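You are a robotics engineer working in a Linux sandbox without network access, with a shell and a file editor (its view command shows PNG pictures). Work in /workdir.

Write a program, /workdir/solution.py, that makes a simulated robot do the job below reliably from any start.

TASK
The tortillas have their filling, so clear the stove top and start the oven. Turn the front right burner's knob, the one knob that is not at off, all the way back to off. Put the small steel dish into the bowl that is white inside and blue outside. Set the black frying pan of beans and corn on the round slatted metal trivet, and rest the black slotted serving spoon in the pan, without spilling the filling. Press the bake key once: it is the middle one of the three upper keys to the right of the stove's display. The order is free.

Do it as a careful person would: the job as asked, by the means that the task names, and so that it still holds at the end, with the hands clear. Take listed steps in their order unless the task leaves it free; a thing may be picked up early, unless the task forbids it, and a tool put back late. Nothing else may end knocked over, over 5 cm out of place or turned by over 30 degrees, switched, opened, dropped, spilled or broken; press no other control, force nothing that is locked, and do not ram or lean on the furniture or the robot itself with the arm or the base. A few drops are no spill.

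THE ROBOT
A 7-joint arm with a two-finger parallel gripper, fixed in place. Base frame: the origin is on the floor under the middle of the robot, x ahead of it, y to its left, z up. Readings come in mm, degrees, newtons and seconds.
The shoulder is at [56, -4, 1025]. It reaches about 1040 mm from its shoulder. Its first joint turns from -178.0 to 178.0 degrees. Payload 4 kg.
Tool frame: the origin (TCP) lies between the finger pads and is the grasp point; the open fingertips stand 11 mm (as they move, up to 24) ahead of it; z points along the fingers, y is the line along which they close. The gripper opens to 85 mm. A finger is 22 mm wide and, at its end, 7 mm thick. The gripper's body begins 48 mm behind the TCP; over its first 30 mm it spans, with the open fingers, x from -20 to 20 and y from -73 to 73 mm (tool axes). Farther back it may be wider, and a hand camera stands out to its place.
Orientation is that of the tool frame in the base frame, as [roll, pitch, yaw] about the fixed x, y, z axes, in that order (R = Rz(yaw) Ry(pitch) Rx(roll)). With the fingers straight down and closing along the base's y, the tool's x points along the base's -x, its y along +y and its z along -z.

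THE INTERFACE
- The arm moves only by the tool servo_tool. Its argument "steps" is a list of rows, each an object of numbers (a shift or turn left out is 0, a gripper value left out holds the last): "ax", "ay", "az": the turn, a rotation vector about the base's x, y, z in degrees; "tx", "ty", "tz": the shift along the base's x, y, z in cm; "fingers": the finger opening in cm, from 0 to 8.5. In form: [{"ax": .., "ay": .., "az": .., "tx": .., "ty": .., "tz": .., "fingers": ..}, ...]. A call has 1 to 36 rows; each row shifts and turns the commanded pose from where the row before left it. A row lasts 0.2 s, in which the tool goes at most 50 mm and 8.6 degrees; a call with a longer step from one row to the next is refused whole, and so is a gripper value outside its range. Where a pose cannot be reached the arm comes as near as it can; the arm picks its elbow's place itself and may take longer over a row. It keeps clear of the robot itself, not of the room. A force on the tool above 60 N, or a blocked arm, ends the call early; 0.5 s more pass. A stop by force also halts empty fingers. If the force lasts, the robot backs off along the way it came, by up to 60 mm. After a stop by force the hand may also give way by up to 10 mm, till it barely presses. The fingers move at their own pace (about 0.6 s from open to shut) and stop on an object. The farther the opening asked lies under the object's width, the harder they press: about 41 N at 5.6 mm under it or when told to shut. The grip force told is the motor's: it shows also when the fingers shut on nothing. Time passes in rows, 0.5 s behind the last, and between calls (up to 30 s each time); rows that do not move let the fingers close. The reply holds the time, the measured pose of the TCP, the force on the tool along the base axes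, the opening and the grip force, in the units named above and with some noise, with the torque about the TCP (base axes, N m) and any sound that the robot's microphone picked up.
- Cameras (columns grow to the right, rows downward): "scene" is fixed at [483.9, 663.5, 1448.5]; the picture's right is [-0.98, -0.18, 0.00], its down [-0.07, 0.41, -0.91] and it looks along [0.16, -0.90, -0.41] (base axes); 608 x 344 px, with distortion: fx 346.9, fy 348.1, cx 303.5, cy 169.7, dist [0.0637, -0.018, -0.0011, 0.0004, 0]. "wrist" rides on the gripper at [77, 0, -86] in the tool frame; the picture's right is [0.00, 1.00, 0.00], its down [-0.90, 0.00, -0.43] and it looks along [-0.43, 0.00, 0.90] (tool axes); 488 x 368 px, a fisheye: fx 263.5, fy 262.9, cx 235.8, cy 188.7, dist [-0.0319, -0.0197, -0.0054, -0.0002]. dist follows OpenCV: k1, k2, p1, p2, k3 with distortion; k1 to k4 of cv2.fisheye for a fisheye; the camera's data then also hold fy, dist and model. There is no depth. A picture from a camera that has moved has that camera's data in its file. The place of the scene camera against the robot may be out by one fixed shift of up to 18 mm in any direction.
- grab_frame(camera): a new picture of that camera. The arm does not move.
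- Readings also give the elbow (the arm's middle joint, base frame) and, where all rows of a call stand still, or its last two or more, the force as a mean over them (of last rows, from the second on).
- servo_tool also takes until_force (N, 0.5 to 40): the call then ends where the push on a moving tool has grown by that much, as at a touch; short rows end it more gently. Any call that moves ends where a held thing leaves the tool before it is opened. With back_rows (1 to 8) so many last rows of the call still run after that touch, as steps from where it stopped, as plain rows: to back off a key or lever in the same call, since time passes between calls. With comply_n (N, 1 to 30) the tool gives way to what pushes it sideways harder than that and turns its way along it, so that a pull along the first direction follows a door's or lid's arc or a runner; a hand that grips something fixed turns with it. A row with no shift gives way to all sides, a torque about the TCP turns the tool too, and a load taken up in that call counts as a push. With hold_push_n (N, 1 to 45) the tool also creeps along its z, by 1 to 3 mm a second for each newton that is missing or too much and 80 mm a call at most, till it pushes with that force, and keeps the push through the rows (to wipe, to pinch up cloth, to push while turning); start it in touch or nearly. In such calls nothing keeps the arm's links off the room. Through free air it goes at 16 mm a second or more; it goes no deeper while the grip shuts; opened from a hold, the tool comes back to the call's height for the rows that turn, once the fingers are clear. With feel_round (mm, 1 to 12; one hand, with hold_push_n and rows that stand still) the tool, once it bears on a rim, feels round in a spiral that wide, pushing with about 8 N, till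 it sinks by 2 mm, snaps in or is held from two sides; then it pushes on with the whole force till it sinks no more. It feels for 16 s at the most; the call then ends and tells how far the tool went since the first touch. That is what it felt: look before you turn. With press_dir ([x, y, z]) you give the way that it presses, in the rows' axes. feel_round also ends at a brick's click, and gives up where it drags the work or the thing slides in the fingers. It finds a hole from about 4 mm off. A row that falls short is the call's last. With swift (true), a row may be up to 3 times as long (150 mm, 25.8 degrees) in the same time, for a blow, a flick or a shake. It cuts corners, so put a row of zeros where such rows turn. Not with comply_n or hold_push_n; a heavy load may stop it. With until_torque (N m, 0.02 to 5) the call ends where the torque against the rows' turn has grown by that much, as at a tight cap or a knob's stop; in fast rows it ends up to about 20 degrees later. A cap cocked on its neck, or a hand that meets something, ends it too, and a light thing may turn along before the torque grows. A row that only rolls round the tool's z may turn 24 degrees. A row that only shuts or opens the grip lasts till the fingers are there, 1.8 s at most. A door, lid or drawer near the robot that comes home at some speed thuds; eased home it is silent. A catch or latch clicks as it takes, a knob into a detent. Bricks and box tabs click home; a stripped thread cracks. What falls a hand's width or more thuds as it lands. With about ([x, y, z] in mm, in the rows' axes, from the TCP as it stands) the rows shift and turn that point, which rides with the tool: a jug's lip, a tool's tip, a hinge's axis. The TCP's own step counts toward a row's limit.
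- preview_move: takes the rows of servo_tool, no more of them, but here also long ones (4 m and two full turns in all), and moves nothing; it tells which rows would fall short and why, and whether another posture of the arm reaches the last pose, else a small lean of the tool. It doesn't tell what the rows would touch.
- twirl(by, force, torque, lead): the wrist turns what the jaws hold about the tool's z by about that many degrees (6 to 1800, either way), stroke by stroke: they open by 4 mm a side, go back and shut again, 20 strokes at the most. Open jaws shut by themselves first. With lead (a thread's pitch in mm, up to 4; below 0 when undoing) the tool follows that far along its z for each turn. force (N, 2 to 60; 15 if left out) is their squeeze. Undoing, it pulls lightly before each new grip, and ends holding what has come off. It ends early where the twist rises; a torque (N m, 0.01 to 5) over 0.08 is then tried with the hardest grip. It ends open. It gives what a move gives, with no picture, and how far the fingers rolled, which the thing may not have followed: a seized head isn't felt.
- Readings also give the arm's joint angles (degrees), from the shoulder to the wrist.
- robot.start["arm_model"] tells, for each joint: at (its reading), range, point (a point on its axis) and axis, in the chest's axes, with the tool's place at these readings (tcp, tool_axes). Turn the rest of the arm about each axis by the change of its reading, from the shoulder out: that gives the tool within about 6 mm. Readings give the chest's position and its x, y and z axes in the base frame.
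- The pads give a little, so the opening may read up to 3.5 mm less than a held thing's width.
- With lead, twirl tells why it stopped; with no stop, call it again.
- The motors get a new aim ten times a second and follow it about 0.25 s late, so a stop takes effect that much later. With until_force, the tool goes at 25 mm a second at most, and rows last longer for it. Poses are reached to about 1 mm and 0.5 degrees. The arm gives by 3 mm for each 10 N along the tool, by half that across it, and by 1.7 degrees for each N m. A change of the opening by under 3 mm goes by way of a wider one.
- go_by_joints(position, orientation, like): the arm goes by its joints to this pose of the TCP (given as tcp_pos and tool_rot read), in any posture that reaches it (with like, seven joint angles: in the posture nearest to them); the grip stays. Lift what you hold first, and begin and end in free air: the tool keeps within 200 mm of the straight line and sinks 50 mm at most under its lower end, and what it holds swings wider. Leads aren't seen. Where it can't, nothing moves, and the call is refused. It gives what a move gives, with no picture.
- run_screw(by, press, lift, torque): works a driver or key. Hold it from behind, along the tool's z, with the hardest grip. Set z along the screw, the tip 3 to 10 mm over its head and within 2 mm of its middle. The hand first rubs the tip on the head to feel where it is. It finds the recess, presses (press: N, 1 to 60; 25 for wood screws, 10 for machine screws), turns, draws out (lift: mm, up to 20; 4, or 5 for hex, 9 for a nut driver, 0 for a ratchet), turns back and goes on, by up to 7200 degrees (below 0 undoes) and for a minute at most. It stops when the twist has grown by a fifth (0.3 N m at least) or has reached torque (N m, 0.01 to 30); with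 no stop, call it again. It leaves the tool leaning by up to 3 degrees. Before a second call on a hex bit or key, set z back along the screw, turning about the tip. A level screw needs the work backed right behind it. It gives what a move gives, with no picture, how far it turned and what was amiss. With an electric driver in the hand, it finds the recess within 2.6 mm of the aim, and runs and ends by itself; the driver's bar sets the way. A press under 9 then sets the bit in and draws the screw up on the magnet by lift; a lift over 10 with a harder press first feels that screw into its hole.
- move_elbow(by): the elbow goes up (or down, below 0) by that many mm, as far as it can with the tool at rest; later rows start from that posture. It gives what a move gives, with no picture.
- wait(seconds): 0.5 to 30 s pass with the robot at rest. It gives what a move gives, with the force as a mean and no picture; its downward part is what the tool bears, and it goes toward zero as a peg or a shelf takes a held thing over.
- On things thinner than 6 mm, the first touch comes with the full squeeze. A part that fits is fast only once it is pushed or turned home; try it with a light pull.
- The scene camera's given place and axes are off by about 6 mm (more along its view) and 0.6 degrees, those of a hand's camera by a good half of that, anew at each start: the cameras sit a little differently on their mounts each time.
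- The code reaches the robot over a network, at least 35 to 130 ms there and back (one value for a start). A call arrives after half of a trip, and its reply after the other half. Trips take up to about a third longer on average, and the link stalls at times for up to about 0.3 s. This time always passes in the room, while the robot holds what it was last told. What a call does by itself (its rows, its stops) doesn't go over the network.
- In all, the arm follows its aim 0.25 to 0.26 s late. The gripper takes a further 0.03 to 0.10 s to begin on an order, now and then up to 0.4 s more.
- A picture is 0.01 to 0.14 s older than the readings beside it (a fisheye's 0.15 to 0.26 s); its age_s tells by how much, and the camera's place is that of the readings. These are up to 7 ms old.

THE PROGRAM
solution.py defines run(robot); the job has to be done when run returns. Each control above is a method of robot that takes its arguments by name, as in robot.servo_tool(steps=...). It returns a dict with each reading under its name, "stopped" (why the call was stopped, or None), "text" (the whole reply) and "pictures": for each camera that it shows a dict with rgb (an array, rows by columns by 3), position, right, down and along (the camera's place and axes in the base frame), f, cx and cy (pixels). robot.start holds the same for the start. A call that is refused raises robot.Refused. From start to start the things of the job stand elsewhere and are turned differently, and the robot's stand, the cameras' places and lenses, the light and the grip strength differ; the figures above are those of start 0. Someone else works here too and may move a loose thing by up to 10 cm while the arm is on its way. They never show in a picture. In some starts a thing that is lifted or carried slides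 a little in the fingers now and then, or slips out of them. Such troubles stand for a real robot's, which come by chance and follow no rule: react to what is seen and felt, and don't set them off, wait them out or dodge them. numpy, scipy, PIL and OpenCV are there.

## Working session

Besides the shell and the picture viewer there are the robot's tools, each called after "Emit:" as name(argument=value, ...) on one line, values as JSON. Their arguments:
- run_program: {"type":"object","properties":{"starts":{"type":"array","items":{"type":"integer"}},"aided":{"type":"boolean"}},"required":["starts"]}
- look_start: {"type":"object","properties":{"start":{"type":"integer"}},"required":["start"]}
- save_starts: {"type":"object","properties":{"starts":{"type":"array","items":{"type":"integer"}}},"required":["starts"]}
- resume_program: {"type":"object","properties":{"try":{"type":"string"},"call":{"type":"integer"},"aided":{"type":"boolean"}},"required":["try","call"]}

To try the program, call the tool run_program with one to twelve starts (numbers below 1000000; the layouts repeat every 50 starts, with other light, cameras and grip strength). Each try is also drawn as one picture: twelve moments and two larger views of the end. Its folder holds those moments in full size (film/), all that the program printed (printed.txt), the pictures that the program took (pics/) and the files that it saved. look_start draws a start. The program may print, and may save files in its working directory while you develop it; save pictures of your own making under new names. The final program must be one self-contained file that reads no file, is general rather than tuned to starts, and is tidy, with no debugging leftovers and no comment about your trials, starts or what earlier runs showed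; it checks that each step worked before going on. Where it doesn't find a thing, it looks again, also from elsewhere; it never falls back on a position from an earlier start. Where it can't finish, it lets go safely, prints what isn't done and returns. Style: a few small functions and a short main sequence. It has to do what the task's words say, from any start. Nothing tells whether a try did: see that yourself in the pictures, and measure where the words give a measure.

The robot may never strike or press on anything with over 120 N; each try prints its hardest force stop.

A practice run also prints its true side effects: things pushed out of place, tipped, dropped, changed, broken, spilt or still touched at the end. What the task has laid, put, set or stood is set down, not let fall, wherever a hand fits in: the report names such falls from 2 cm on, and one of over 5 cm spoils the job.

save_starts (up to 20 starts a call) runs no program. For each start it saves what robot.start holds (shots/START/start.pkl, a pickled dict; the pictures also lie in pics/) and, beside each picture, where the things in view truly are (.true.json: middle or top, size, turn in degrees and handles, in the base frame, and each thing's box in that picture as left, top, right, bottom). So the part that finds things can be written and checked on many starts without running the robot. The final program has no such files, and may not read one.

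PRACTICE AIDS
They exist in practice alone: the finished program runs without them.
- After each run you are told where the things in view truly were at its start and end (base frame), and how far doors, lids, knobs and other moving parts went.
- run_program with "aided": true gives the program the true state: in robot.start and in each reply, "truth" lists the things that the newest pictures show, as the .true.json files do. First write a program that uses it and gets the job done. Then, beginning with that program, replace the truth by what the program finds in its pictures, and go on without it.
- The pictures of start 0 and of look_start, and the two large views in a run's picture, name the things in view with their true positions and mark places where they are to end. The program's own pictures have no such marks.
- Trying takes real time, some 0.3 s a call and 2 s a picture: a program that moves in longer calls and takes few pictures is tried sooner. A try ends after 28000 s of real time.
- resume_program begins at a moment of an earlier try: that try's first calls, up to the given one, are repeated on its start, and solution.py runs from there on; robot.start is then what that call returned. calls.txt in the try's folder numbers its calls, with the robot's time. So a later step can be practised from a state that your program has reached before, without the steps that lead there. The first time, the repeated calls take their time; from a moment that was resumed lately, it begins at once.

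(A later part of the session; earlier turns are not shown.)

```bash
cd /workdir; cat > tab.py <<'E'
import json,pickle,collections,numpy as np
D=collections.defaultdict(list)
for s in range(40):
    st=pickle.load(open(f'shots/{s}/start.pkl','rb'))
    T={}
    for c in('scene','wrist'):
        for t in json.load(open(f'shots/{s}/pics/000_{c}.true.json'))['things']: T[t['name']]=t
    for n,t in T.items(): D[n].append((s,t))
    p=st['pictures']['scene']
    print(s,st['tcp_pos'],st['tool_rot'],st['chest position'],p['position'],p['along'],p['f'],st['pictures']['wrist']['f'],p['rgb'].shape,st['pictures']['wrist']['rgb'].shape)
for n,l in D.items():
    print(n)
    for s,t in l: print('  ',s,*[f"{k}={v}" for k,v in t.items() if k not in('name','box','moves','shut_open')])
E
python3 tab.py > tab.txt; head -c 28000 tab.txt
```

```text
0 [294.3, -234.3, 1278.9] [-179.9, 0.1, -180.0] [-0.1, -0.0, 1024.8] [ 483.9  663.5 1448.5] [ 0.1641 -0.8961 -0.4124] 346.9 263.5 (344, 608, 3) (368, 488, 3)
1 [344.0, 152.2, 1279.6] [179.9, 0.2, -180.0] [0.2, 0.1, 1024.7] [ 159.3  629.8 1325.5] [ 0.452  -0.8613 -0.2322] 369.3 263.5 (344, 608, 3) (368, 488, 3)
2 [321.3, 195.6, 1279.1] [179.9, 0.1, -180.0] [-0.0, -0.1, 1024.9] [ 444.7  884.9 1384. ] [ 0.128  -0.9378 -0.3226] 342.8 263.5 (344, 608, 3) (368, 488, 3)
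3 [333.1, 174.7, 1279.3] [179.9, 0.1, -180.0] [0.2, 0.0, 1024.6] [-114.9  793.9 1489.6] [ 0.6726 -0.5556 -0.4889] 335.0 263.5 (344, 608, 3) (368, 488, 3)
4 [322.1, 194.7, 1279.0] [179.9, 0.1, -180.0] [-0.1, -0.1, 1024.7] [-121.4  825.4 1387.9] [ 0.7149 -0.6233 -0.3169] 352.2 263.5 (344, 608, 3) (368, 488, 3)
5 [371.5, -56.9, 1279.8] [-180.0, 0.2, 180.0] [-0.0, -0.0, 1024.9] [ 493.9 -381.3 2088.3] [ 0.0834  0.1063 -0.9908] 247.0 263.5 (344, 608, 3) (368, 488, 3)
6 [372.9, 16.5, 1129.1] [180.0, 0.0, -180.0] [0.1, 0.1, 1025.0] [-239.8 -962.4 1360. ] [ 0.7552  0.59   -0.2857] 393.7 263.5 (344, 608, 3) (368, 488, 3)
7 [369.8, -66.7, 1279.6] [180.0, 0.2, -179.9] [-0.0, 0.1, 1024.8] [ 795.1 -906.9 1549.8] [-0.1163  0.8679 -0.4829] 298.4 263.5 (344, 608, 3) (368, 488, 3)
8 [332.0, 176.5, 1279.3] [179.9, 0.1, 180.0] [0.2, -0.2, 1024.7] [ -75.8  691.1 1365.1] [ 0.6439 -0.7075 -0.2914] 366.8 263.5 (344, 608, 3) (368, 488, 3)
9 [236.8, -291.9, 1278.6] [-179.7, 0.1, 180.0] [-0.2, 0.0, 1024.8] [ 434.6  714.3 1388.6] [ 0.2215 -0.9249 -0.3092] 367.9 263.5 (344, 608, 3) (368, 488, 3)
10 [368.3, 74.9, 1279.5] [179.9, 0.2, 180.0] [-0.1, 0.0, 1024.7] [-662.8 -811.7 1570.4] [ 0.8515  0.402  -0.3367] 457.2 263.5 (344, 608, 3) (368, 488, 3)
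11 [330.4, -180.1, 1279.3] [-179.9, 0.1, 180.0] [-0.0, -0.1, 1024.9] [  190.7 -1117.6  1480.6] [ 0.3086  0.842  -0.4425] 307.6 263.5 (344, 608, 3) (368, 488, 3)
12 [357.7, 116.1, 1279.7] [179.9, 0.2, 180.0] [-0.1, -0.1, 1024.8] [ 315.  -517.6 2079.3] [ 0.1643  0.2786 -0.9463] 243.1 263.5 (344, 608, 3) (368, 488, 3)
13 [490.0, -94.6, 1129.3] [-180.0, 0.0, -180.0] [0.1, 0.0, 1024.8] [-377.3  899.5 1576.6] [ 0.7569 -0.538  -0.371 ] 457.2 263.5 (344, 608, 3) (368, 488, 3)
14 [374.4, -32.7, 1279.7] [-180.0, 0.2, -180.0] [-0.2, 0.1, 1024.9] [  179.6 -1250.   1456.3] [ 0.2343  0.8774 -0.4187] 315.4 263.5 (344, 608, 3) (368, 488, 3)
15 [498.9, -21.5, 1129.4] [-180.0, 0.1, 179.9] [0.0, -0.0, 1024.8] [   15.6 -1218.7  1504.7] [ 0.4103  0.7918 -0.4525] 309.6 263.5 (344, 608, 3) (368, 488, 3)
16 [290.9, 238.0, 1278.6] [179.9, 0.1, -180.0] [-0.1, -0.0, 1024.8] [-347.2  721.8 1368.6] [ 0.8804 -0.3884 -0.272 ] 377.6 263.5 (344, 608, 3) (368, 488, 3)
17 [372.6, 17.4, 1129.3] [-180.0, 0.0, -180.0] [0.0, 0.1, 1025.0] [  -96.6 -1127.5  1426.3] [ 0.5927  0.703  -0.3931] 320.8 263.5 (344, 608, 3) (368, 488, 3)
18 [334.4, -172.1, 1279.4] [-179.9, 0.1, -180.0] [0.1, 0.1, 1024.7] [  345.9 -1268.3  1505.9] [ 0.0469  0.8765 -0.479 ] 291.7 263.5 (344, 608, 3) (368, 488, 3)
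19 [371.4, 30.4, 1129.4] [-180.0, 0.0, -180.0] [0.0, 0.0, 1025.0] [  304.9 -1266.2  1515.3] [ 0.1024  0.877  -0.4695] 302.3 263.5 (344, 608, 3) (368, 488, 3)
20 [363.0, -98.5, 1279.5] [-180.0, 0.1, 180.0] [0.1, 0.1, 1024.8] [ 295.9  594.8 1466.6] [ 0.2968 -0.8732 -0.3867] 398.8 263.5 (344, 608, 3) (368, 488, 3)
21 [369.4, 70.2, 1279.7] [179.9, 0.2, 180.0] [-0.0, 0.0, 1024.6] [1011.5 -805.9 1558.3] [-0.3677  0.7719 -0.5186] 274.3 263.5 (344, 608, 3) (368, 488, 3)
22 [372.5, -49.4, 1279.8] [-180.0, 0.2, -180.0] [0.0, 0.2, 1024.6] [-135.1  665.  1414.8] [ 0.6971 -0.633  -0.3367] 374.3 263.5 (344, 608, 3) (368, 488, 3)
23 [373.4, 3.9, 1129.1] [-180.0, 0.0, 180.0] [-0.1, -0.0, 1025.0] [1025.5  427.9 1475.1] [-0.5519 -0.709  -0.439 ] 359.7 263.5 (344, 608, 3) (368, 488, 3)
24 [373.4, -13.0, 1129.3] [180.0, 0.0, 180.0] [0.0, 0.1, 1024.8] [-222.3  732.2 1320.7] [ 0.8171 -0.5254 -0.2373] 340.9 263.5 (344, 608, 3) (368, 488, 3)
25 [346.7, -145.6, 1279.3] [-180.0, 0.1, 180.0] [0.1, -0.0, 1024.8] [ -48.3  555.9 1537. ] [ 0.6371 -0.6128 -0.4674] 366.1 263.5 (344, 608, 3) (368, 488, 3)
26 [228.9, -298.0, 1278.4] [-179.7, 0.1, -180.0] [0.1, 0.1, 1024.8] [ -34.3 -974.9 1490.8] [ 0.5496  0.7121 -0.437 ] 321.7 263.5 (344, 608, 3) (368, 488, 3)
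27 [340.2, -160.8, 1279.4] [-179.9, 0.1, 180.0] [0.1, 0.0, 1024.9] [ 232.2  631.9 1310.1] [ 0.3306 -0.9208 -0.207 ] 372.7 263.5 (344, 608, 3) (368, 488, 3)
28 [375.1, -22.9, 1279.6] [-180.0, 0.1, -180.0] [0.3, -0.0, 1025.0] [  195.1 -1223.2  1524.2] [ 0.2499  0.8244 -0.5079] 270.7 263.5 (344, 608, 3) (368, 488, 3)
29 [292.0, -237.1, 1278.8] [-179.9, 0.1, 180.0] [-0.1, -0.1, 1024.9] [ 219.3  625.9 1401.8] [ 0.3924 -0.8622 -0.3203] 376.8 263.5 (344, 608, 3) (368, 488, 3)
30 [375.3, -24.7, 1279.6] [-180.0, 0.1, -180.0] [0.1, 0.1, 1024.6] [ 180.9  834.8 1503.7] [ 0.3458 -0.8298 -0.438 ] 398.0 263.5 (344, 608, 3) (368, 488, 3)
31 [375.8, -8.1, 1279.5] [-180.0, 0.1, -180.0] [-0.0, 0.0, 1024.9] [ 587.  -865.6 1445.9] [ 0.0539  0.9368 -0.3457] 387.7 263.5 (344, 608, 3) (368, 488, 3)
32 [369.4, 44.4, 1129.4] [180.0, 0.0, -180.0] [0.1, 0.1, 1024.7] [-593.3  825.8 1676.2] [ 0.8074 -0.3651 -0.4634] 457.2 263.5 (344, 608, 3) (368, 488, 3)
33 [286.0, -244.2, 1278.8] [-179.8, 0.1, 180.0] [0.0, 0.1, 1024.8] [-165.  -881.6 1511.3] [ 0.6391  0.6291 -0.4425] 330.6 263.5 (344, 608, 3) (368, 488, 3)
34 [360.4, -107.4, 1279.6] [-179.9, 0.1, -180.0] [0.2, -0.1, 1024.6] [ 180.2  580.1 1434.2] [ 0.4044 -0.8434 -0.3537] 380.8 263.5 (344, 608, 3) (368, 488, 3)
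35 [371.4, 32.8, 1129.2] [-180.0, 0.0, 180.0] [0.1, -0.1, 1024.8] [-269.6  712.2 1558.5] [ 0.7863 -0.3506 -0.5087] 405.9 263.5 (344, 608, 3) (368, 488, 3)
36 [265.4, -266.7, 1278.5] [-179.8, 0.2, -180.0] [-0.1, -0.2, 1024.9] [  126.8 -1460.2  1594.4] [ 0.2564  0.877  -0.4063] 418.8 263.5 (344, 608, 3) (368, 488, 3)
37 [373.9, -0.8, 1129.3] [-180.0, 0.1, -180.0] [-0.1, -0.2, 1024.8] [-386.5 -703.  1502.9] [ 0.8193  0.3941 -0.4165] 353.5 263.5 (344, 608, 3) (368, 488, 3)
38 [358.5, 114.5, 1279.4] [179.9, 0.1, -180.0] [0.2, 0.0, 1024.7] [-159.   824.3 1389.2] [ 0.7356 -0.6082 -0.2984] 378.3 263.5 (344, 608, 3) (368, 488, 3)
39 [368.2, 77.2, 1279.7] [179.9, 0.1, 180.0] [-0.1, -0.1, 1024.8] [-317.   555.2 1392.3] [ 0.9043 -0.2963 -0.3073] 375.1 263.5 (344, 608, 3) (368, 488, 3)
front right burner knob
   0 centre=[371.0, -105.0, 838.0] handles=[[358.0, -105.0, 839.0]] axis=[-0.99, 0.0, 0.13] pivot=[383.0, -105.0, 836.0] now=90.0
   1 centre=[371.0, -105.0, 838.0] handles=[[358.0, -105.0, 839.0]] axis=[-0.99, 0.0, 0.13] pivot=[383.0, -105.0, 836.0] now=90.0
   2 centre=[371.0, 95.0, 838.0] handles=[[358.0, 95.0, 839.0]] axis=[-0.99, 0.0, 0.13] pivot=[383.0, 95.0, 836.0] now=90.0
   3 centre=[337.0, 188.0, 838.0] handles=[[327.0, 179.0, 839.0]] axis=[-0.7, -0.7, 0.13] pivot=[345.0, 196.0, 836.0] now=90.0
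   4 centre=[337.0, 188.0, 838.0] handles=[[327.0, 179.0, 839.0]] axis=[-0.7, -0.7, 0.13] pivot=[345.0, 196.0, 836.0] now=90.0
   5 centre=[321.0, -205.0, 838.0] handles=[[308.0, -205.0, 839.0]] axis=[-0.99, 0.0, 0.13] pivot=[333.0, -205.0, 836.0] now=90.0
   6 centre=[371.0, -205.0, 838.0] handles=[[358.0, -205.0, 839.0]] axis=[-0.99, 0.0, 0.13] pivot=[383.0, -205.0, 836.0] now=90.0
   7 centre=[336.0, 188.0, 838.0] handles=[[327.0, 179.0, 839.0]] axis=[-0.7, -0.7, 0.13] pivot=[345.0, 196.0, 836.0] now=90.0
   8 centre=[371.0, 95.0, 838.0] handles=[[358.0, 95.0, 839.0]] axis=[-0.99, 0.0, 0.13] pivot=[383.0, 95.0, 836.0] now=90.0
   9 centre=[371.0, -105.0, 838.0] handles=[[358.0, -105.0, 839.0]] axis=[-0.99, 0.0, 0.13] pivot=[383.0, -105.0, 836.0] now=90.0
   10 centre=[321.0, -155.0, 838.0] handles=[[308.0, -155.0, 839.0]] axis=[-0.99, 0.0, 0.13] pivot=[333.0, -155.0, 836.0] now=90.0
   11 centre=[371.0, -155.0, 838.0] handles=[[358.0, -155.0, 839.0]] axis=[-0.99, 0.0, 0.13] pivot=[383.0, -155.0, 836.0] now=90.0
   12 centre=[321.0, -155.0, 838.0] handles=[[308.0, -155.0, 839.0]] axis=[-0.99, 0.0, 0.13] pivot=[333.0, -155.0, 836.0] now=90.0
   13 centre=[372.0, 82.0, 838.0] handles=[[363.0, 73.0, 839.0]] axis=[-0.7, -0.7, 0.13] pivot=[380.0, 90.0, 836.0] now=90.0
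   14 centre=[321.0, -155.0, 838.0] handles=[[308.0, -155.0, 839.0]] axis=[-0.99, 0.0, 0.13] pivot=[333.0, -155.0, 836.0] now=90.0
   15 centre=[271.0, -205.0, 838.0] handles=[[258.0, -205.0, 839.0]] axis=[-0.99, 0.0, 0.13] pivot=[283.0, -205.0, 836.0] now=90.0
   16 centre=[266.0, 259.0, 838.0] handles=[[257.0, 250.0, 839.0]] axis=[-0.7, -0.7, 0.13] pivot=[274.0, 267.0, 836.0] now=90.0
   17 centre=[321.0, -155.0, 838.0] handles=[[308.0, -155.0, 839.0]] axis=[-0.99, 0.0, 0.13] pivot=[333.0, -155.0, 836.0] now=90.0
   18 centre=[271.0, -205.0, 838.0] handles=[[258.0, -205.0, 839.0]] axis=[-0.99, 0.0, 0.13] pivot=[283.0, -205.0, 836.0] now=90.0
   19 centre=[321.0, -155.0, 838.0] handles=[[308.0, -155.0, 839.0]] axis=[-0.99, 0.0, 0.13] pivot=[333.0, -155.0, 836.0] now=90.0
   20 centre=[321.0, -155.0, 838.0] handles=[[308.0, -155.0, 839.0]] axis=[-0.99, 0.0, 0.13] pivot=[333.0, -155.0, 836.0] now=90.0
   21 centre=[336.0, 188.0, 838.0] handles=[[327.0, 179.0, 839.0]] axis=[-0.7, -0.7, 0.13] pivot=[345.0, 196.0, 836.0] now=90.0
   22 centre=[371.0, 95.0, 838.0] handles=[[358.0, 95.0, 839.0]] axis=[-0.99, 0.0, 0.13] pivot=[383.0, 95.0, 836.0] now=90.0
   23 centre=[400.0, -54.0, 838.0] handles=[[391.0, -44.0, 839.0]] axis=[-0.7, 0.7, 0.13] pivot=[408.0, -62.0, 836.0] now=90.0
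   24 centre=[337.0, 188.0, 838.0] handles=[[327.0, 179.0, 839.0]] axis=[-0.7, -0.7, 0.13] pivot=[345.0, 196.0, 836.0] now=90.0
   25 centre=[421.0, 45.0, 838.0] handles=[[408.0, 45.0, 839.0]] axis=[-0.99, 0.0, 0.13] pivot=[433.0, 45.0, 836.0] now=90.0
   26 centre=[371.0, -155.0, 838.0] handles=[[358.0, -155.0, 839.0]] axis=[-0.99, 0.0, 0.13] pivot=[383.0, -155.0, 836.0] now=90.0
   27 centre=[321.0, -155.0, 838.0] handles=[[308.0, -155.0, 839.0]] axis=[-0.99, 0.0, 0.13] pivot=[333.0, -155.0, 836.0] now=90.0
   28 centre=[371.0, -105.0, 838.0] handles=[[358.0, -105.0, 839.0]] axis=[-0.99, 0.0, 0.13] pivot=[383.0, -105.0, 836.0] now=90.0
   29 centre=[371.0, -105.0, 838.0] handles=[[358.0, -105.0, 839.0]] axis=[-0.99, 0.0, 0.13] pivot=[383.0, -105.0, 836.0] now=90.0
   30 centre=[321.0, 145.0, 838.0] handles=[[308.0, 145.0, 839.0]] axis=[-0.99, 0.0, 0.13] pivot=[333.0, 145.0, 836.0] now=90.0
   31 centre=[337.0, 188.0, 838.0] handles=[[327.0, 179.0, 839.0]] axis=[-0.7, -0.7, 0.13] pivot=[345.0, 196.0, 836.0] now=90.0
   32 centre=[266.0, 259.0, 838.0] handles=[[257.0, 250.0, 839.0]] axis=[-0.7, -0.7, 0.13] pivot=[274.0, 267.0, 836.0] now=90.0
   33 centre=[321.0, -155.0, 838.0] handles=[[308.0, -155.0, 839.0]] axis=[-0.99, 0.0, 0.13] pivot=[333.0, -155.0, 836.0] now=90.0
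   34 centre=[321.0, -155.0, 838.0] handles=[[308.0, -155.0, 839.0]] axis=[-0.99, 0.0, 0.13] pivot=[333.0, -155.0, 836.0] now=90.0
   35 centre=[266.0, 259.0, 838.0] handles=[[257.0, 250.0, 839.0]] axis=[-0.7, -0.7, 0.13] pivot=[274.0, 267.0, 836.0] now=90.0
   36 centre=[371.0, -155.0, 838.0] handles=[[358.0, -155.0, 839.0]] axis=[-0.99, 0.0, 0.13] pivot=[383.0, -155.0, 836.0] now=90.0
   37 centre=[271.0, -205.0, 838.0] handles=[[258.0, -205.0, 839.0]] axis=[-0.99, 0.0, 0.13] pivot=[283.0, -205.0, 836.0] now=90.0
   38 centre=[336.0, 188.0, 838.0] handles=[[327.0, 179.0, 839.0]] axis=[-0.7, -0.7, 0.13] pivot=[345.0, 196.0, 836.0] now=90.0
   39 centre=[336.0, 188.0, 838.0] handles=[[327.0, 179.0, 839.0]] axis=[-0.7, -0.7, 0.13] pivot=[345.0, 196.0, 836.0] now=90.0
small steel dish
   0 centre=[768.0, 145.0, 924.0] size=[86.0, 84.0, 23.0] yaw=-164.0 tilt=0 foot_top_z=[912.0, 936.0]
   1 centre=[803.0, 151.0, 924.0] size=[86.0, 84.0, 23.0] yaw=-57.0 tilt=0 foot_top_z=[912.0, 936.0]
   2 centre=[839.0, 344.0, 924.0] size=[86.0, 84.0, 23.0] yaw=-30.0 tilt=0 foot_top_z=[912.0, 936.0]
   3 centre=[345.0, 570.0, 924.0] size=[86.0, 84.0, 23.0] yaw=-60.0 tilt=0 foot_top_z=[912.0, 936.0]
   4 centre=[448.0, 660.0, 924.0] size=[86.0, 84.0, 23.0] yaw=138.0 tilt=0 foot_top_z=[912.0, 936.0]
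   5 centre=[760.0, 51.0, 924.0] size=[86.0, 84.0, 23.0] yaw=-150.0 tilt=0 foot_top_z=[912.0, 936.0]
   6 centre=[872.0, 32.0, 924.0] size=[86.0, 84.0, 23.0] yaw=-90.0 tilt=0 foot_top_z=[912.0, 936.0]
   7 centre=[503.0, 716.0, 924.0] size=[86.0, 84.0, 23.0] yaw=-70.0 tilt=0 foot_top_z=[912.0, 936.0]
   8 centre=[724.0, 348.0, 924.0] size=[86.0, 84.0, 23.0] yaw=136.0 tilt=0 foot_top_z=[912.0, 936.0]
   9 centre=[858.0, 152.0, 924.0] size=[86.0, 84.0, 23.0] yaw=132.0 tilt=0 foot_top_z=[912.0, 936.0]
   10 centre=[800.0, 114.0, 924.0] size=[86.0, 84.0, 23.0] yaw=99.0 tilt=0 foot_top_z=[912.0, 936.0]
   11 centre=[847.0, 104.0, 924.0] size=[86.0, 84.0, 23.0] yaw=-152.0 tilt=0 foot_top_z=[912.0, 936.0]
   12 centre=[727.0, 110.0, 924.0] size=[86.0, 84.0, 23.0] yaw=-87.0 tilt=0 foot_top_z=[912.0, 936.0]
   13 centre=[559.0, 604.0, 924.0] size=[86.0, 84.0, 23.0] yaw=-45.0 tilt=0 foot_top_z=[912.0, 936.0]
   14 centre=[754.0, 99.0, 924.0] size=[86.0, 84.0, 23.0] yaw=22.0 tilt=0 foot_top_z=[912.0, 936.0]
   15 centre=[657.0, 61.0, 924.0] size=[86.0, 84.0, 23.0] yaw=89.0 tilt=0 foot_top_z=[912.0, 936.0]
   16 centre=[401.0, 754.0, 924.0] size=[86.0, 84.0, 23.0] yaw=-37.0 tilt=0 foot_top_z=[912.0, 936.0]
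   17 centre=[765.0, 102.0, 924.0] size=[86.0, 84.0, 23.0] yaw=-98.0 tilt=0 foot_top_z=[912.0, 936.0]
   18 centre=[702.0, 50.0, 924.0] size=[86.0, 84.0, 23.0] yaw=70.0 tilt=0 foot_top_z=[912.0, 936.0]
   19 centre=[831.0, 105.0, 924.0] size=[86.0, 84.0, 23.0] yaw=-109.0 tilt=0 foot_top_z=[912.0, 936.0]
   20 centre=[709.0, 94.0, 924.0] size=[86.0, 84.0, 23.0] yaw=-89.0 tilt=0 foot_top_z=[912.0, 936.0]
   21 centre=[490.0, 698.0, 924.0] size=[86.0, 84.0, 23.0] yaw=-93.0 tilt=0 foot_top_z=[912.0, 936.0]
   22 centre=[829.0, 364.0, 924.0] size=[86.0, 84.0, 23.0] yaw=-88.0 tilt=0 foot_top_z=[912.0, 936.0]
   23 centre=[928.0, -225.0, 924.0] size=[86.0, 84.0, 23.0] yaw=-2.0 tilt=0 foot_top_z=[912.0, 936.0]
   24 centre=[455.0, 663.0, 924.0] size=[86.0, 84.0, 23.0] yaw=-95.0 tilt=0 foot_top_z=[912.0, 936.0]
   25 centre=[806.0, 297.0, 924.0] size=[86.0, 84.0, 23.0] yaw=-122.0 tilt=0 foot_top_z=[912.0, 936.0]
   26 centre=[781.0, 104.0, 924.0] size=[86.0, 84.0, 23.0] yaw=-89.0 tilt=0 foot_top_z=[912.0, 936.0]
   27 centre=[741.0, 101.0, 924.0] size=[86.0, 84.0, 23.0] yaw=54.0 tilt=0 foot_top_z=[912.0, 936.0]
   28 centre=[755.0, 163.0, 924.0] size=[86.0, 84.0, 23.0] yaw=179.0 tilt=0 foot_top_z=[912.0, 936.0]
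   29 centre=[761.0, 148.0, 924.0] size=[86.0, 84.0, 23.0] yaw=26.0 tilt=0 foot_top_z=[912.0, 936.0]
   30 centre=[699.0, 400.0, 924.0] size=[86.0, 84.0, 23.0] yaw=-11.0 tilt=0 foot_top_z=[912.0, 936.0]
   31 centre=[523.0, 710.0, 924.0] size=[86.0, 84.0, 23.0] yaw=-45.0 tilt=0 foot_top_z=[912.0, 936.0]
   32 centre=[378.0, 745.0, 924.0] size=[86.0, 84.0, 23.0] yaw=130.0 tilt=0 foot_top_z=[912.0, 936.0]
   33 centre=[771.0, 107.0, 924.0] size=[86.0, 84.0, 23.0] yaw=-80.0 tilt=0 foot_top_z=[912.0, 936.0]
   34 centre=[765.0, 96.0, 924.0] size=[86.0, 84.0, 23.0] yaw=-70.0 tilt=0 foot_top_z=[912.0, 936.0]
   35 centre=[400.0, 745.0, 924.0] size=[86.0, 84.0, 23.0] yaw=-64.0 tilt=0 foot_top_z=[912.0, 936.0]
   36 centre=[768.0, 100.0, 924.0] size=[86.0, 84.0, 23.0] yaw=62.0 tilt=0 foot_top_z=[912.0, 936.0]
   37 centre=[704.0, 53.0, 924.0] size=[86.0, 84.0, 23.0] yaw=92.0 tilt=0 foot_top_z=[912.0, 936.0]
   38 centre=[523.0, 723.0, 924.0] size=[86.0, 84.0, 23.0] yaw=-115.0 tilt=0 foot_top_z=[912.0, 936.0]
   39 centre=[455.0, 676.0, 924.0] size=[86.0, 84.0, 23.0] yaw=53.0 tilt=0 foot_top_z=[912.0, 936.0]
frying pan
   0 centre=[551.0, -150.0, 999.0] size=[514.0, 312.0, 106.0] yaw=-90.0 tilt=0 foot_top_z=[946.0, 1052.0] handles=[[525.0, -320.0, 1035.0]]
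   1 centre=[551.0, -150.0, 999.0] size=[514.0, 312.0, 106.0] yaw=-90.0 tilt=0 foot_top_z=[946.0, 1052.0] handles=[[525.0, -320.0, 1035.0]]
   2 centre=[551.0, 50.0, 999.0] size=[514.0, 312.0, 106.0] yaw=-90.0 tilt=0 foot_top_z=[946.0, 1052.0] handles=[[525.0, -120.0, 1035.0]]
   3 centre=[496.0, 284.0, 999.0] size=[514.0, 312.0, 106.0] yaw=-45.0 tilt=0 foot_top_z=[946.0, 1052.0] handles=[[598.0, 145.0, 1035.0]]
   4 centre=[496.0, 284.0, 999.0] size=[514.0, 312.0, 106.0] yaw=-45.0 tilt=0 foot_top_z=[946.0, 1052.0] handles=[[598.0, 145.0, 1035.0]]
   5 centre=[501.0, -250.0, 999.0] size=[514.0, 312.0, 106.0] yaw=-90.0 tilt=0 foot_top_z=[946.0, 1052.0] handles=[[475.0, -420.0, 1035.0]]
   6 centre=[551.0, -250.0, 999.0] size=[514.0, 312.0, 106.0] yaw=-90.0 tilt=0 foot_top_z=[946.0, 1052.0] handles=[[525.0, -420.0, 1035.0]]
   7 centre=[495.0, 284.0, 999.0] size=[514.0, 312.0, 106.0] yaw=-45.0 tilt=0 foot_top_z=[946.0, 1052.0] handles=[[598.0, 145.0, 1035.0]]
   8 centre=[551.0, 50.0, 999.0] size=[514.0, 312.0, 106.0] yaw=-90.0 tilt=0 foot_top_z=[946.0, 1052.0] handles=[[525.0, -120.0, 1035.0]]
   9 centre=[551.0, -150.0, 999.0] size=[514.0, 312.0, 106.0] yaw=-90.0 tilt=0 foot_top_z=[946.0, 1052.0] handles=[[525.0, -320.0, 1035.0]]
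   10 centre=[501.0, -200.0, 999.0] size=[514.0, 312.0, 106.0] yaw=-90.0 tilt=0 foot_top_z=[946.0, 1052.0] handles=[[475.0, -370.0, 1035.0]]
   11 centre=[551.0, -200.0, 999.0] size=[514.0, 312.0, 106.0] yaw=-90.0 tilt=0 foot_top_z=[946.0, 1052.0] handles=[[525.0, -370.0, 1035.0]]
   12 centre=[501.0, -200.0, 999.0] size=[514.0, 312.0, 106.0] yaw=-90.0 tilt=0 foot_top_z=[946.0, 1052.0] handles=[[475.0, -370.0, 1035.0]]
   13 centre=[531.0, 178.0, 999.0] size=[514.0, 312.0, 106.0] yaw=-45.0 tilt=0 foot_top_z=[946.0, 1052.0] handles=[[633.0, 39.0, 1035.0]]
   14 centre=[501.0, -200.0, 999.0] size=[514.0, 312.0, 106.0] yaw=-90.0 tilt=0 foot_top_z=[946.0, 1052.0] handles=[[475.0, -370.0, 1035.0]]
   15 centre=[451.0, -250.0, 999.0] size=[514.0, 312.0, 106.0] yaw=-90.0 tilt=0 foot_top_z=[946.0, 1052.0] handles=[[425.0, -420.0, 1035.0]]
   16 centre=[425.0, 355.0, 999.0] size=[514.0, 312.0, 106.0] yaw=-45.0 tilt=0 foot_top_z=[946.0, 1052.0] handles=[[527.0, 216.0, 1035.0]]
   17 centre=[501.0, -200.0, 999.0] size=[514.0, 312.0, 106.0] yaw=-90.0 tilt=0 foot_top_z=[946.0, 1052.0] handles=[[475.0, -370.0, 1035.0]]
   18 centre=[451.0, -250.0, 999.0] size=[514.0, 312.0, 106.0] yaw=-90.0 tilt=0 foot_top_z=[946.0, 1052.0] handles=[[425.0, -420.0, 1035.0]]
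   19 centre=[501.0, -200.0, 999.0] size=[514.0, 312.0, 106.0] yaw=-90.0 tilt=0 foot_top_z=[946.0, 1052.0] handles=[[475.0, -370.0, 1035.0]]
   20 centre=[501.0, -200.0, 999.0] size=[514.0, 312.0, 106.0] yaw=-90.0 tilt=0 foot_top_z=[946.0, 1052.0] handles=[[475.0, -370.0, 1035.0]]
   21 centre=[495.0, 284.0, 999.0] size=[514.0, 312.0, 106.0] yaw=-45.0 tilt=0 foot_top_z=[946.0, 1052.0] handles=[[598.0, 145.0, 1035.0]]
   22 centre=[551.0, 50.0, 999.0] size=[514.0, 312.0, 106.0] yaw=-90.0 tilt=0 foot_top_z=[946.0, 1052.0] handles=[[525.0, -120.0, 1035.0]]
   23 centre=[496.0, -213.0, 999.0] size=[514.0, 312.0, 106.0] yaw=-135.0 tilt=0 foot_top_z=[946.0, 1052.0] handles=[[357.0, -315.0, 1035.0]]
   24 centre=[496.0, 284.0, 999.0] size=[514.0, 312.0, 106.0] yaw=-45.0 tilt=0 foot_top_z=[946.0, 1052.0] handles=[[598.0, 145.0, 1035.0]]
   25 centre=[601.0, 0.0, 999.0] size=[514.0, 312.0, 106.0] yaw=-90.0 tilt=0 foot_top_z=[946.0, 1052.0] handles=[[575.0, -170.0, 1035.0]]
   26 centre=[551.0, -200.0, 999.0] size=[514.0, 312.0, 106.0] yaw=-90.0 tilt=0 foot_top_z=[946.0, 1052.0] handles=[[525.0, -370.0, 1035.0]]
   27 centre=[501.0, -200.0, 999.0] size=[514.0, 312.0, 106.0] yaw=-90.0 tilt=0 foot_top_z=[946.0, 1052.0] handles=[[475.0, -370.0, 1035.0]]
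   28 centre=[551.0, -150.0, 999.0] size=[514.0, 312.0, 106.0] yaw=-90.0 tilt=0 foot_top_z=[946.0, 1052.0] handles=[[525.0, -320.0, 1035.0]]
   29 centre=[551.0, -150.0, 999.0] size=[514.0, 312.0, 106.0] yaw=-90.0 tilt=0 foot_top_z=[946.0, 1052.0] handles=[[525.0, -320.0, 1035.0]]
   30 centre=[501.0, 100.0, 999.0] size=[514.0, 312.0, 106.0] yaw=-90.0 tilt=0 foot_top_z=[946.0, 1052.0] handles=[[475.0, -70.0, 1035.0]]
   31 centre=[496.0, 284.0, 999.0] size=[514.0, 312.0, 106.0] yaw=-45.0 tilt=0 foot_top_z=[946.0, 1052.0] handles=[[598.0, 145.0, 1035.0]]
   32 centre=[425.0, 355.0, 999.0] size=[514.0, 312.0, 106.0] yaw=-45.0 tilt=0 foot_top_z=[946.0, 1052.0] handles=[[527.0, 216.0, 1035.0]]
   33 centre=[501.0, -200.0, 999.0] size=[514.0, 312.0, 106.0] yaw=-90.0 tilt=0 foot_top_z=[946.0, 1052.0] handles=[[475.0, -370.0, 1035.0]]
   34 centre=[501.0, -200.0, 999.0] size=[514.0, 312.0, 106.0] yaw=-90.0 tilt=0 foot_top_z=[946.0, 1052.0] handles=[[475.0, -370.0, 1035.0]]
   35 centre=[425.0, 355.0, 999.0] size=[514.0, 312.0, 106.0] yaw=-45.0 tilt=0 foot_top_z=[946.0, 1052.0] handles=[[527.0, 216.0, 1035.0]]
   36 centre=[551.0, -200.0, 999.0] size=[514.0, 312.0, 106.0] yaw=-90.0 tilt=0 foot_top_z=[946.0, 1052.0] handles=[[525.0, -370.0, 1035.0]]
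   37 centre=[451.0, -250.0, 999.0] size=[514.0, 312.0, 106.0] yaw=-90.0 tilt=0 foot_top_z=[946.0, 1052.0] handles=[[425.0, -420.0, 1035.0]]
   38 centre=[495.0, 284.0, 999.0] size=[514.0, 312.0, 106.0] yaw=-45.0 tilt=0 foot_top_z=[946.0, 1052.0] handles=[[598.0, 145.0, 1035.0]]
   39 centre=[495.0, 284.0, 999.0] size=[514.0, 312.0, 106.0] yaw=-45.0 tilt=0 foot_top_z=[946.0, 1052.0] handles=[[598.0, 145.0, 1035.0]]
trivet
   0 centre=[377.0, -551.0, 924.0] size=[180.0, 180.0, 18.0] yaw=31.0 tilt=0 foot_top_z=[915.0, 933.0]
   1 centre=[389.0, -553.0, 924.0] size=[180.0, 180.0, 18.0] yaw=113.0 tilt=0 foot_top_z=[915.0, 933.0]
   2 centre=[406.0, -190.0, 924.0] size=[180.0, 180.0, 18.0] yaw=-180.0 tilt=0 foot_top_z=[915.0, 933.0]
   3 centre=[643.0, -50.0, 924.0] size=[180.0, 180.0, 18.0] yaw=82.0 tilt=0 foot_top_z=[915.0, 933.0]
   4 centre=[593.0, -78.0, 924.0] size=[180.0, 180.0, 18.0] yaw=26.0 tilt=0 foot_top_z=[915.0, 933.0]
   5 centre=[369.0, -451.0, 924.0] size=[180.0, 180.0, 18.0] yaw=-130.0 tilt=0 foot_top_z=[915.0, 933.0]
   6 centre=[407.0, -523.0, 924.0] size=[180.0, 180.0, 18.0] yaw=-19.0 tilt=0 foot_top_z=[915.0, 933.0]
   7 centre=[578.0, -11.0, 924.0] size=[180.0, 180.0, 18.0] yaw=-175.0 tilt=0 foot_top_z=[915.0, 933.0]
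   8 centre=[447.0, -383.0, 924.0] size=[180.0, 180.0, 18.0] yaw=4.0 tilt=0 foot_top_z=[915.0, 933.0]
   9 centre=[434.0, -484.0, 924.0] size=[180.0, 180.0, 18.0] yaw=-177.0 tilt=0 foot_top_z=[915.0, 933.0]
   10 centre=[304.0, -441.0, 924.0] size=[180.0, 180.0, 18.0] yaw=-177.0 tilt=0 foot_top_z=[915.0, 933.0]
   11 centre=[431.0, -425.0, 924.0] size=[180.0, 180.0, 18.0] yaw=-168.0 tilt=0 foot_top_z=[915.0, 933.0]
   12 centre=[363.0, -434.0, 924.0] size=[180.0, 180.0, 18.0] yaw=-52.0 tilt=0 foot_top_z=[915.0, 933.0]
   13 centre=[561.0, -54.0, 924.0] size=[180.0, 180.0, 18.0] yaw=63.0 tilt=0 foot_top_z=[915.0, 933.0]
   14 centre=[316.0, -463.0, 924.0] size=[180.0, 180.0, 18.0] yaw=93.0 tilt=0 foot_top_z=[915.0, 933.0]
   15 centre=[276.0, -506.0, 924.0] size=[180.0, 180.0, 18.0] yaw=145.0 tilt=0 foot_top_z=[915.0, 933.0]
   16 centre=[515.0, 1.0, 924.0] size=[180.0, 180.0, 18.0] yaw=-160.0 tilt=0 foot_top_z=[915.0, 933.0]
   17 centre=[322.0, -532.0, 924.0] size=[180.0, 180.0, 18.0] yaw=140.0 tilt=0 foot_top_z=[915.0, 933.0]
   18 centre=[292.0, -505.0, 924.0] size=[180.0, 180.0, 18.0] yaw=-146.0 tilt=0 foot_top_z=[915.0, 933.0]
   19 centre=[372.0, -515.0, 924.0] size=[180.0, 180.0, 18.0] yaw=-78.0 tilt=0 foot_top_z=[915.0, 933.0]
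   20 centre=[372.0, -444.0, 924.0] size=[180.0, 180.0, 18.0] yaw=-124.0 tilt=0 foot_top_z=[915.0, 933.0]
   21 centre=[631.0, -73.0, 924.0] size=[180.0, 180.0, 18.0] yaw=78.0 tilt=0 foot_top_z=[915.0, 933.0]
   22 centre=[452.0, -284.0, 924.0] size=[180.0, 180.0, 18.0] yaw=157.0 tilt=0 foot_top_z=[915.0, 933.0]
   23 centre=[144.0, -359.0, 924.0] size=[180.0, 180.0, 18.0] yaw=84.0 tilt=0 foot_top_z=[915.0, 933.0]
   24 centre=[642.0, -66.0, 924.0] size=[180.0, 180.0, 18.0] yaw=-57.0 tilt=0 foot_top_z=[915.0, 933.0]
   25 centre=[406.0, -169.0, 924.0] size=[180.0, 180.0, 18.0] yaw=14.0 tilt=0 foot_top_z=[915.0, 933.0]
   26 centre=[461.0, -448.0, 924.0] size=[180.0, 180.0, 18.0] yaw=83.0 tilt=0 foot_top_z=[915.0, 933.0]
   27 centre=[305.0, -460.0, 924.0] size=[180.0, 180.0, 18.0] yaw=-27.0 tilt=0 foot_top_z=[915.0, 933.0]
   28 centre=[376.0, -451.0, 924.0] size=[180.0, 180.0, 18.0] yaw=111.0 tilt=0 foot_top_z=[915.0, 933.0]
   29 centre=[368.0, -597.0, 924.0] size=[180.0, 180.0, 18.0] yaw=-89.0 tilt=0 foot_top_z=[915.0, 933.0]
   30 centre=[341.0, -145.0, 924.0] size=[180.0, 180.0, 18.0] yaw=-38.0 tilt=0 foot_top_z=[915.0, 933.0]
   31 centre=[629.0, -28.0, 924.0] size=[180.0, 180.0, 18.0] yaw=159.0 tilt=0 foot_top_z=[915.0, 933.0]
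   32 centre=[491.0, 28.0, 924.0] size=[180.0, 180.0, 18.0] yaw=167.0 tilt=0 foot_top_z=[915.0, 933.0]
   33 centre=[301.0, -386.0, 924.0] size=[180.0, 180.0, 18.0] yaw=30.0 tilt=0 foot_top_z=[915.0, 933.0]
   34 centre=[382.0, -640.0, 924.0] size=[180.0, 180.0, 18.0] yaw=-108.0 tilt=0 foot_top_z=[915.0, 933.0]
   35 centre=[670.0, -108.0, 924.0] size=[180.0, 180.0, 18.0] yaw=-30.0 tilt=0 foot_top_z=[915.0, 933.0]
   36 centre=[401.0, -431.0, 924.0] size=[180.0, 180.0, 18.0] yaw=-44.0 tilt=0 foot_top_z=[915.0, 933.0]
   37 centre=[284.0, -419.0, 924.0] size=[180.0, 180.0, 18.0] yaw=-163.0 tilt=0 foot_top_z=[915.0, 933.0]
   38 centre=[577.0, -37.0, 924.0] size=[180.0, 180.0, 18.0] yaw=-124.0 tilt=0 foot_top_z=[915.0, 933.0]
   39 centre=[604.0, -83.0, 924.0] size=[180.0, 180.0, 18.0] yaw=65.0 tilt=0 foot_top_z=[915.0, 933.0]
black slotted spoon
   0 centre=[630.0, -515.0, 930.0] size=[346.0, 82.0, 32.0] yaw=-90.0 tilt=0 foot_top_z=[913.0, 947.0] handles=[[630.0, -410.0, 929.0]]
   1 centre=[598.0, -653.0, 930.0] size=[346.0, 82.0, 32.0] yaw=-89.0 tilt=0 foot_top_z=[913.0, 947.0] handles=[[597.0, -548.0, 929.0]]
   2 centre=[630.0, -315.0, 930.0] size=[346.0, 82.0, 32.0] yaw=-90.0 tilt=0 foot_top_z=[913.0, 947.0] handles=[[630.0, -210.0, 929.0]]
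   3 centre=[810.0, 81.0, 930.0] size=[346.0, 82.0, 32.0] yaw=-45.0 tilt=0 foot_top_z=[913.0, 947.0] handles=[[735.0, 156.0, 929.0]]
   4 centre=[810.0, 81.0, 930.0] size=[346.0, 82.0, 32.0] yaw=-45.0 tilt=0 foot_top_z=[913.0, 947.0] handles=[[735.0, 156.0, 929.0]]
   5 centre=[580.0, -615.0, 930.0] size=[346.0, 82.0, 32.0] yaw=-90.0 tilt=0 foot_top_z=[913.0, 947.0] handles=[[580.0, -510.0, 929.0]]
   6 centre=[619.0, -700.0, 930.0] size=[346.0, 82.0, 32.0] yaw=-88.0 tilt=0 foot_top_z=[913.0, 947.0] handles=[[616.0, -595.0, 929.0]]
   7 centre=[810.0, 82.0, 930.0] size=[346.0, 82.0, 32.0] yaw=-45.0 tilt=0 foot_top_z=[913.0, 947.0] handles=[[735.0, 156.0, 929.0]]
   8 centre=[630.0, -315.0, 930.0] size=[346.0, 82.0, 32.0] yaw=-90.0 tilt=0 foot_top_z=[913.0, 947.0] handles=[[630.0, -210.0, 929.0]]
   9 centre=[630.0, -515.0, 930.0] size=[346.0, 82.0, 32.0] yaw=-90.0 tilt=0 foot_top_z=[913.0, 947.0] handles=[[630.0, -410.0, 929.0]]
   10 centre=[580.0, -565.0, 930.0] size=[346.0, 82.0, 32.0] yaw=-90.0 tilt=0 foot_top_z=[913.0, 947.0] handles=[[580.0, -460.0, 929.0]]
   11 centre=[630.0, -565.0, 930.0] size=[346.0, 82.0, 32.0] yaw=-90.0 tilt=0 foot_top_z=[913.0, 947.0] handles=[[630.0, -460.0, 929.0]]
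   12 centre=[580.0, -565.0, 930.0] size=[346.0, 82.0, 32.0] yaw=-90.0 tilt=0 foot_top_z=[913.0, 947.0] handles=[[580.0, -460.0, 929.0]]
   13 centre=[826.0, -162.0, 930.0] size=[346.0, 82.0, 32.0] yaw=-100.0 tilt=0 foot_top_z=[913.0, 947.0] handles=[[845.0, -58.0, 929.0]]
   14 centre=[580.0, -565.0, 930.0] size=[346.0, 82.0, 32.0] yaw=-90.0 tilt=0 foot_top_z=[913.0, 947.0] handles=[[580.0, -460.0, 929.0]]
   15 centre=[532.0, -735.0, 930.0] size=[346.0, 82.0, 32.0] yaw=92.0 tilt=0 foot_top_z=[913.0, 947.0] handles=[[536.0, -840.0, 929.0]]
   16 centre=[739.0, 152.0, 930.0] size=[346.0, 82.0, 32.0] yaw=-45.0 tilt=0 foot_top_z=[913.0, 947.0] handles=[[665.0, 226.0, 929.0]]
   17 centre=[532.0, -678.0, 930.0] size=[346.0, 82.0, 32.0] yaw=-87.0 tilt=0 foot_top_z=[913.0, 947.0] handles=[[527.0, -573.0, 929.0]]
   18 centre=[530.0, -615.0, 930.0] size=[346.0, 82.0, 32.0] yaw=-90.0 tilt=0 foot_top_z=[913.0, 947.0] handles=[[530.0, -510.0, 929.0]]
   19 centre=[580.0, -565.0, 930.0] size=[346.0, 82.0, 32.0] yaw=-90.0 tilt=0 foot_top_z=[913.
```

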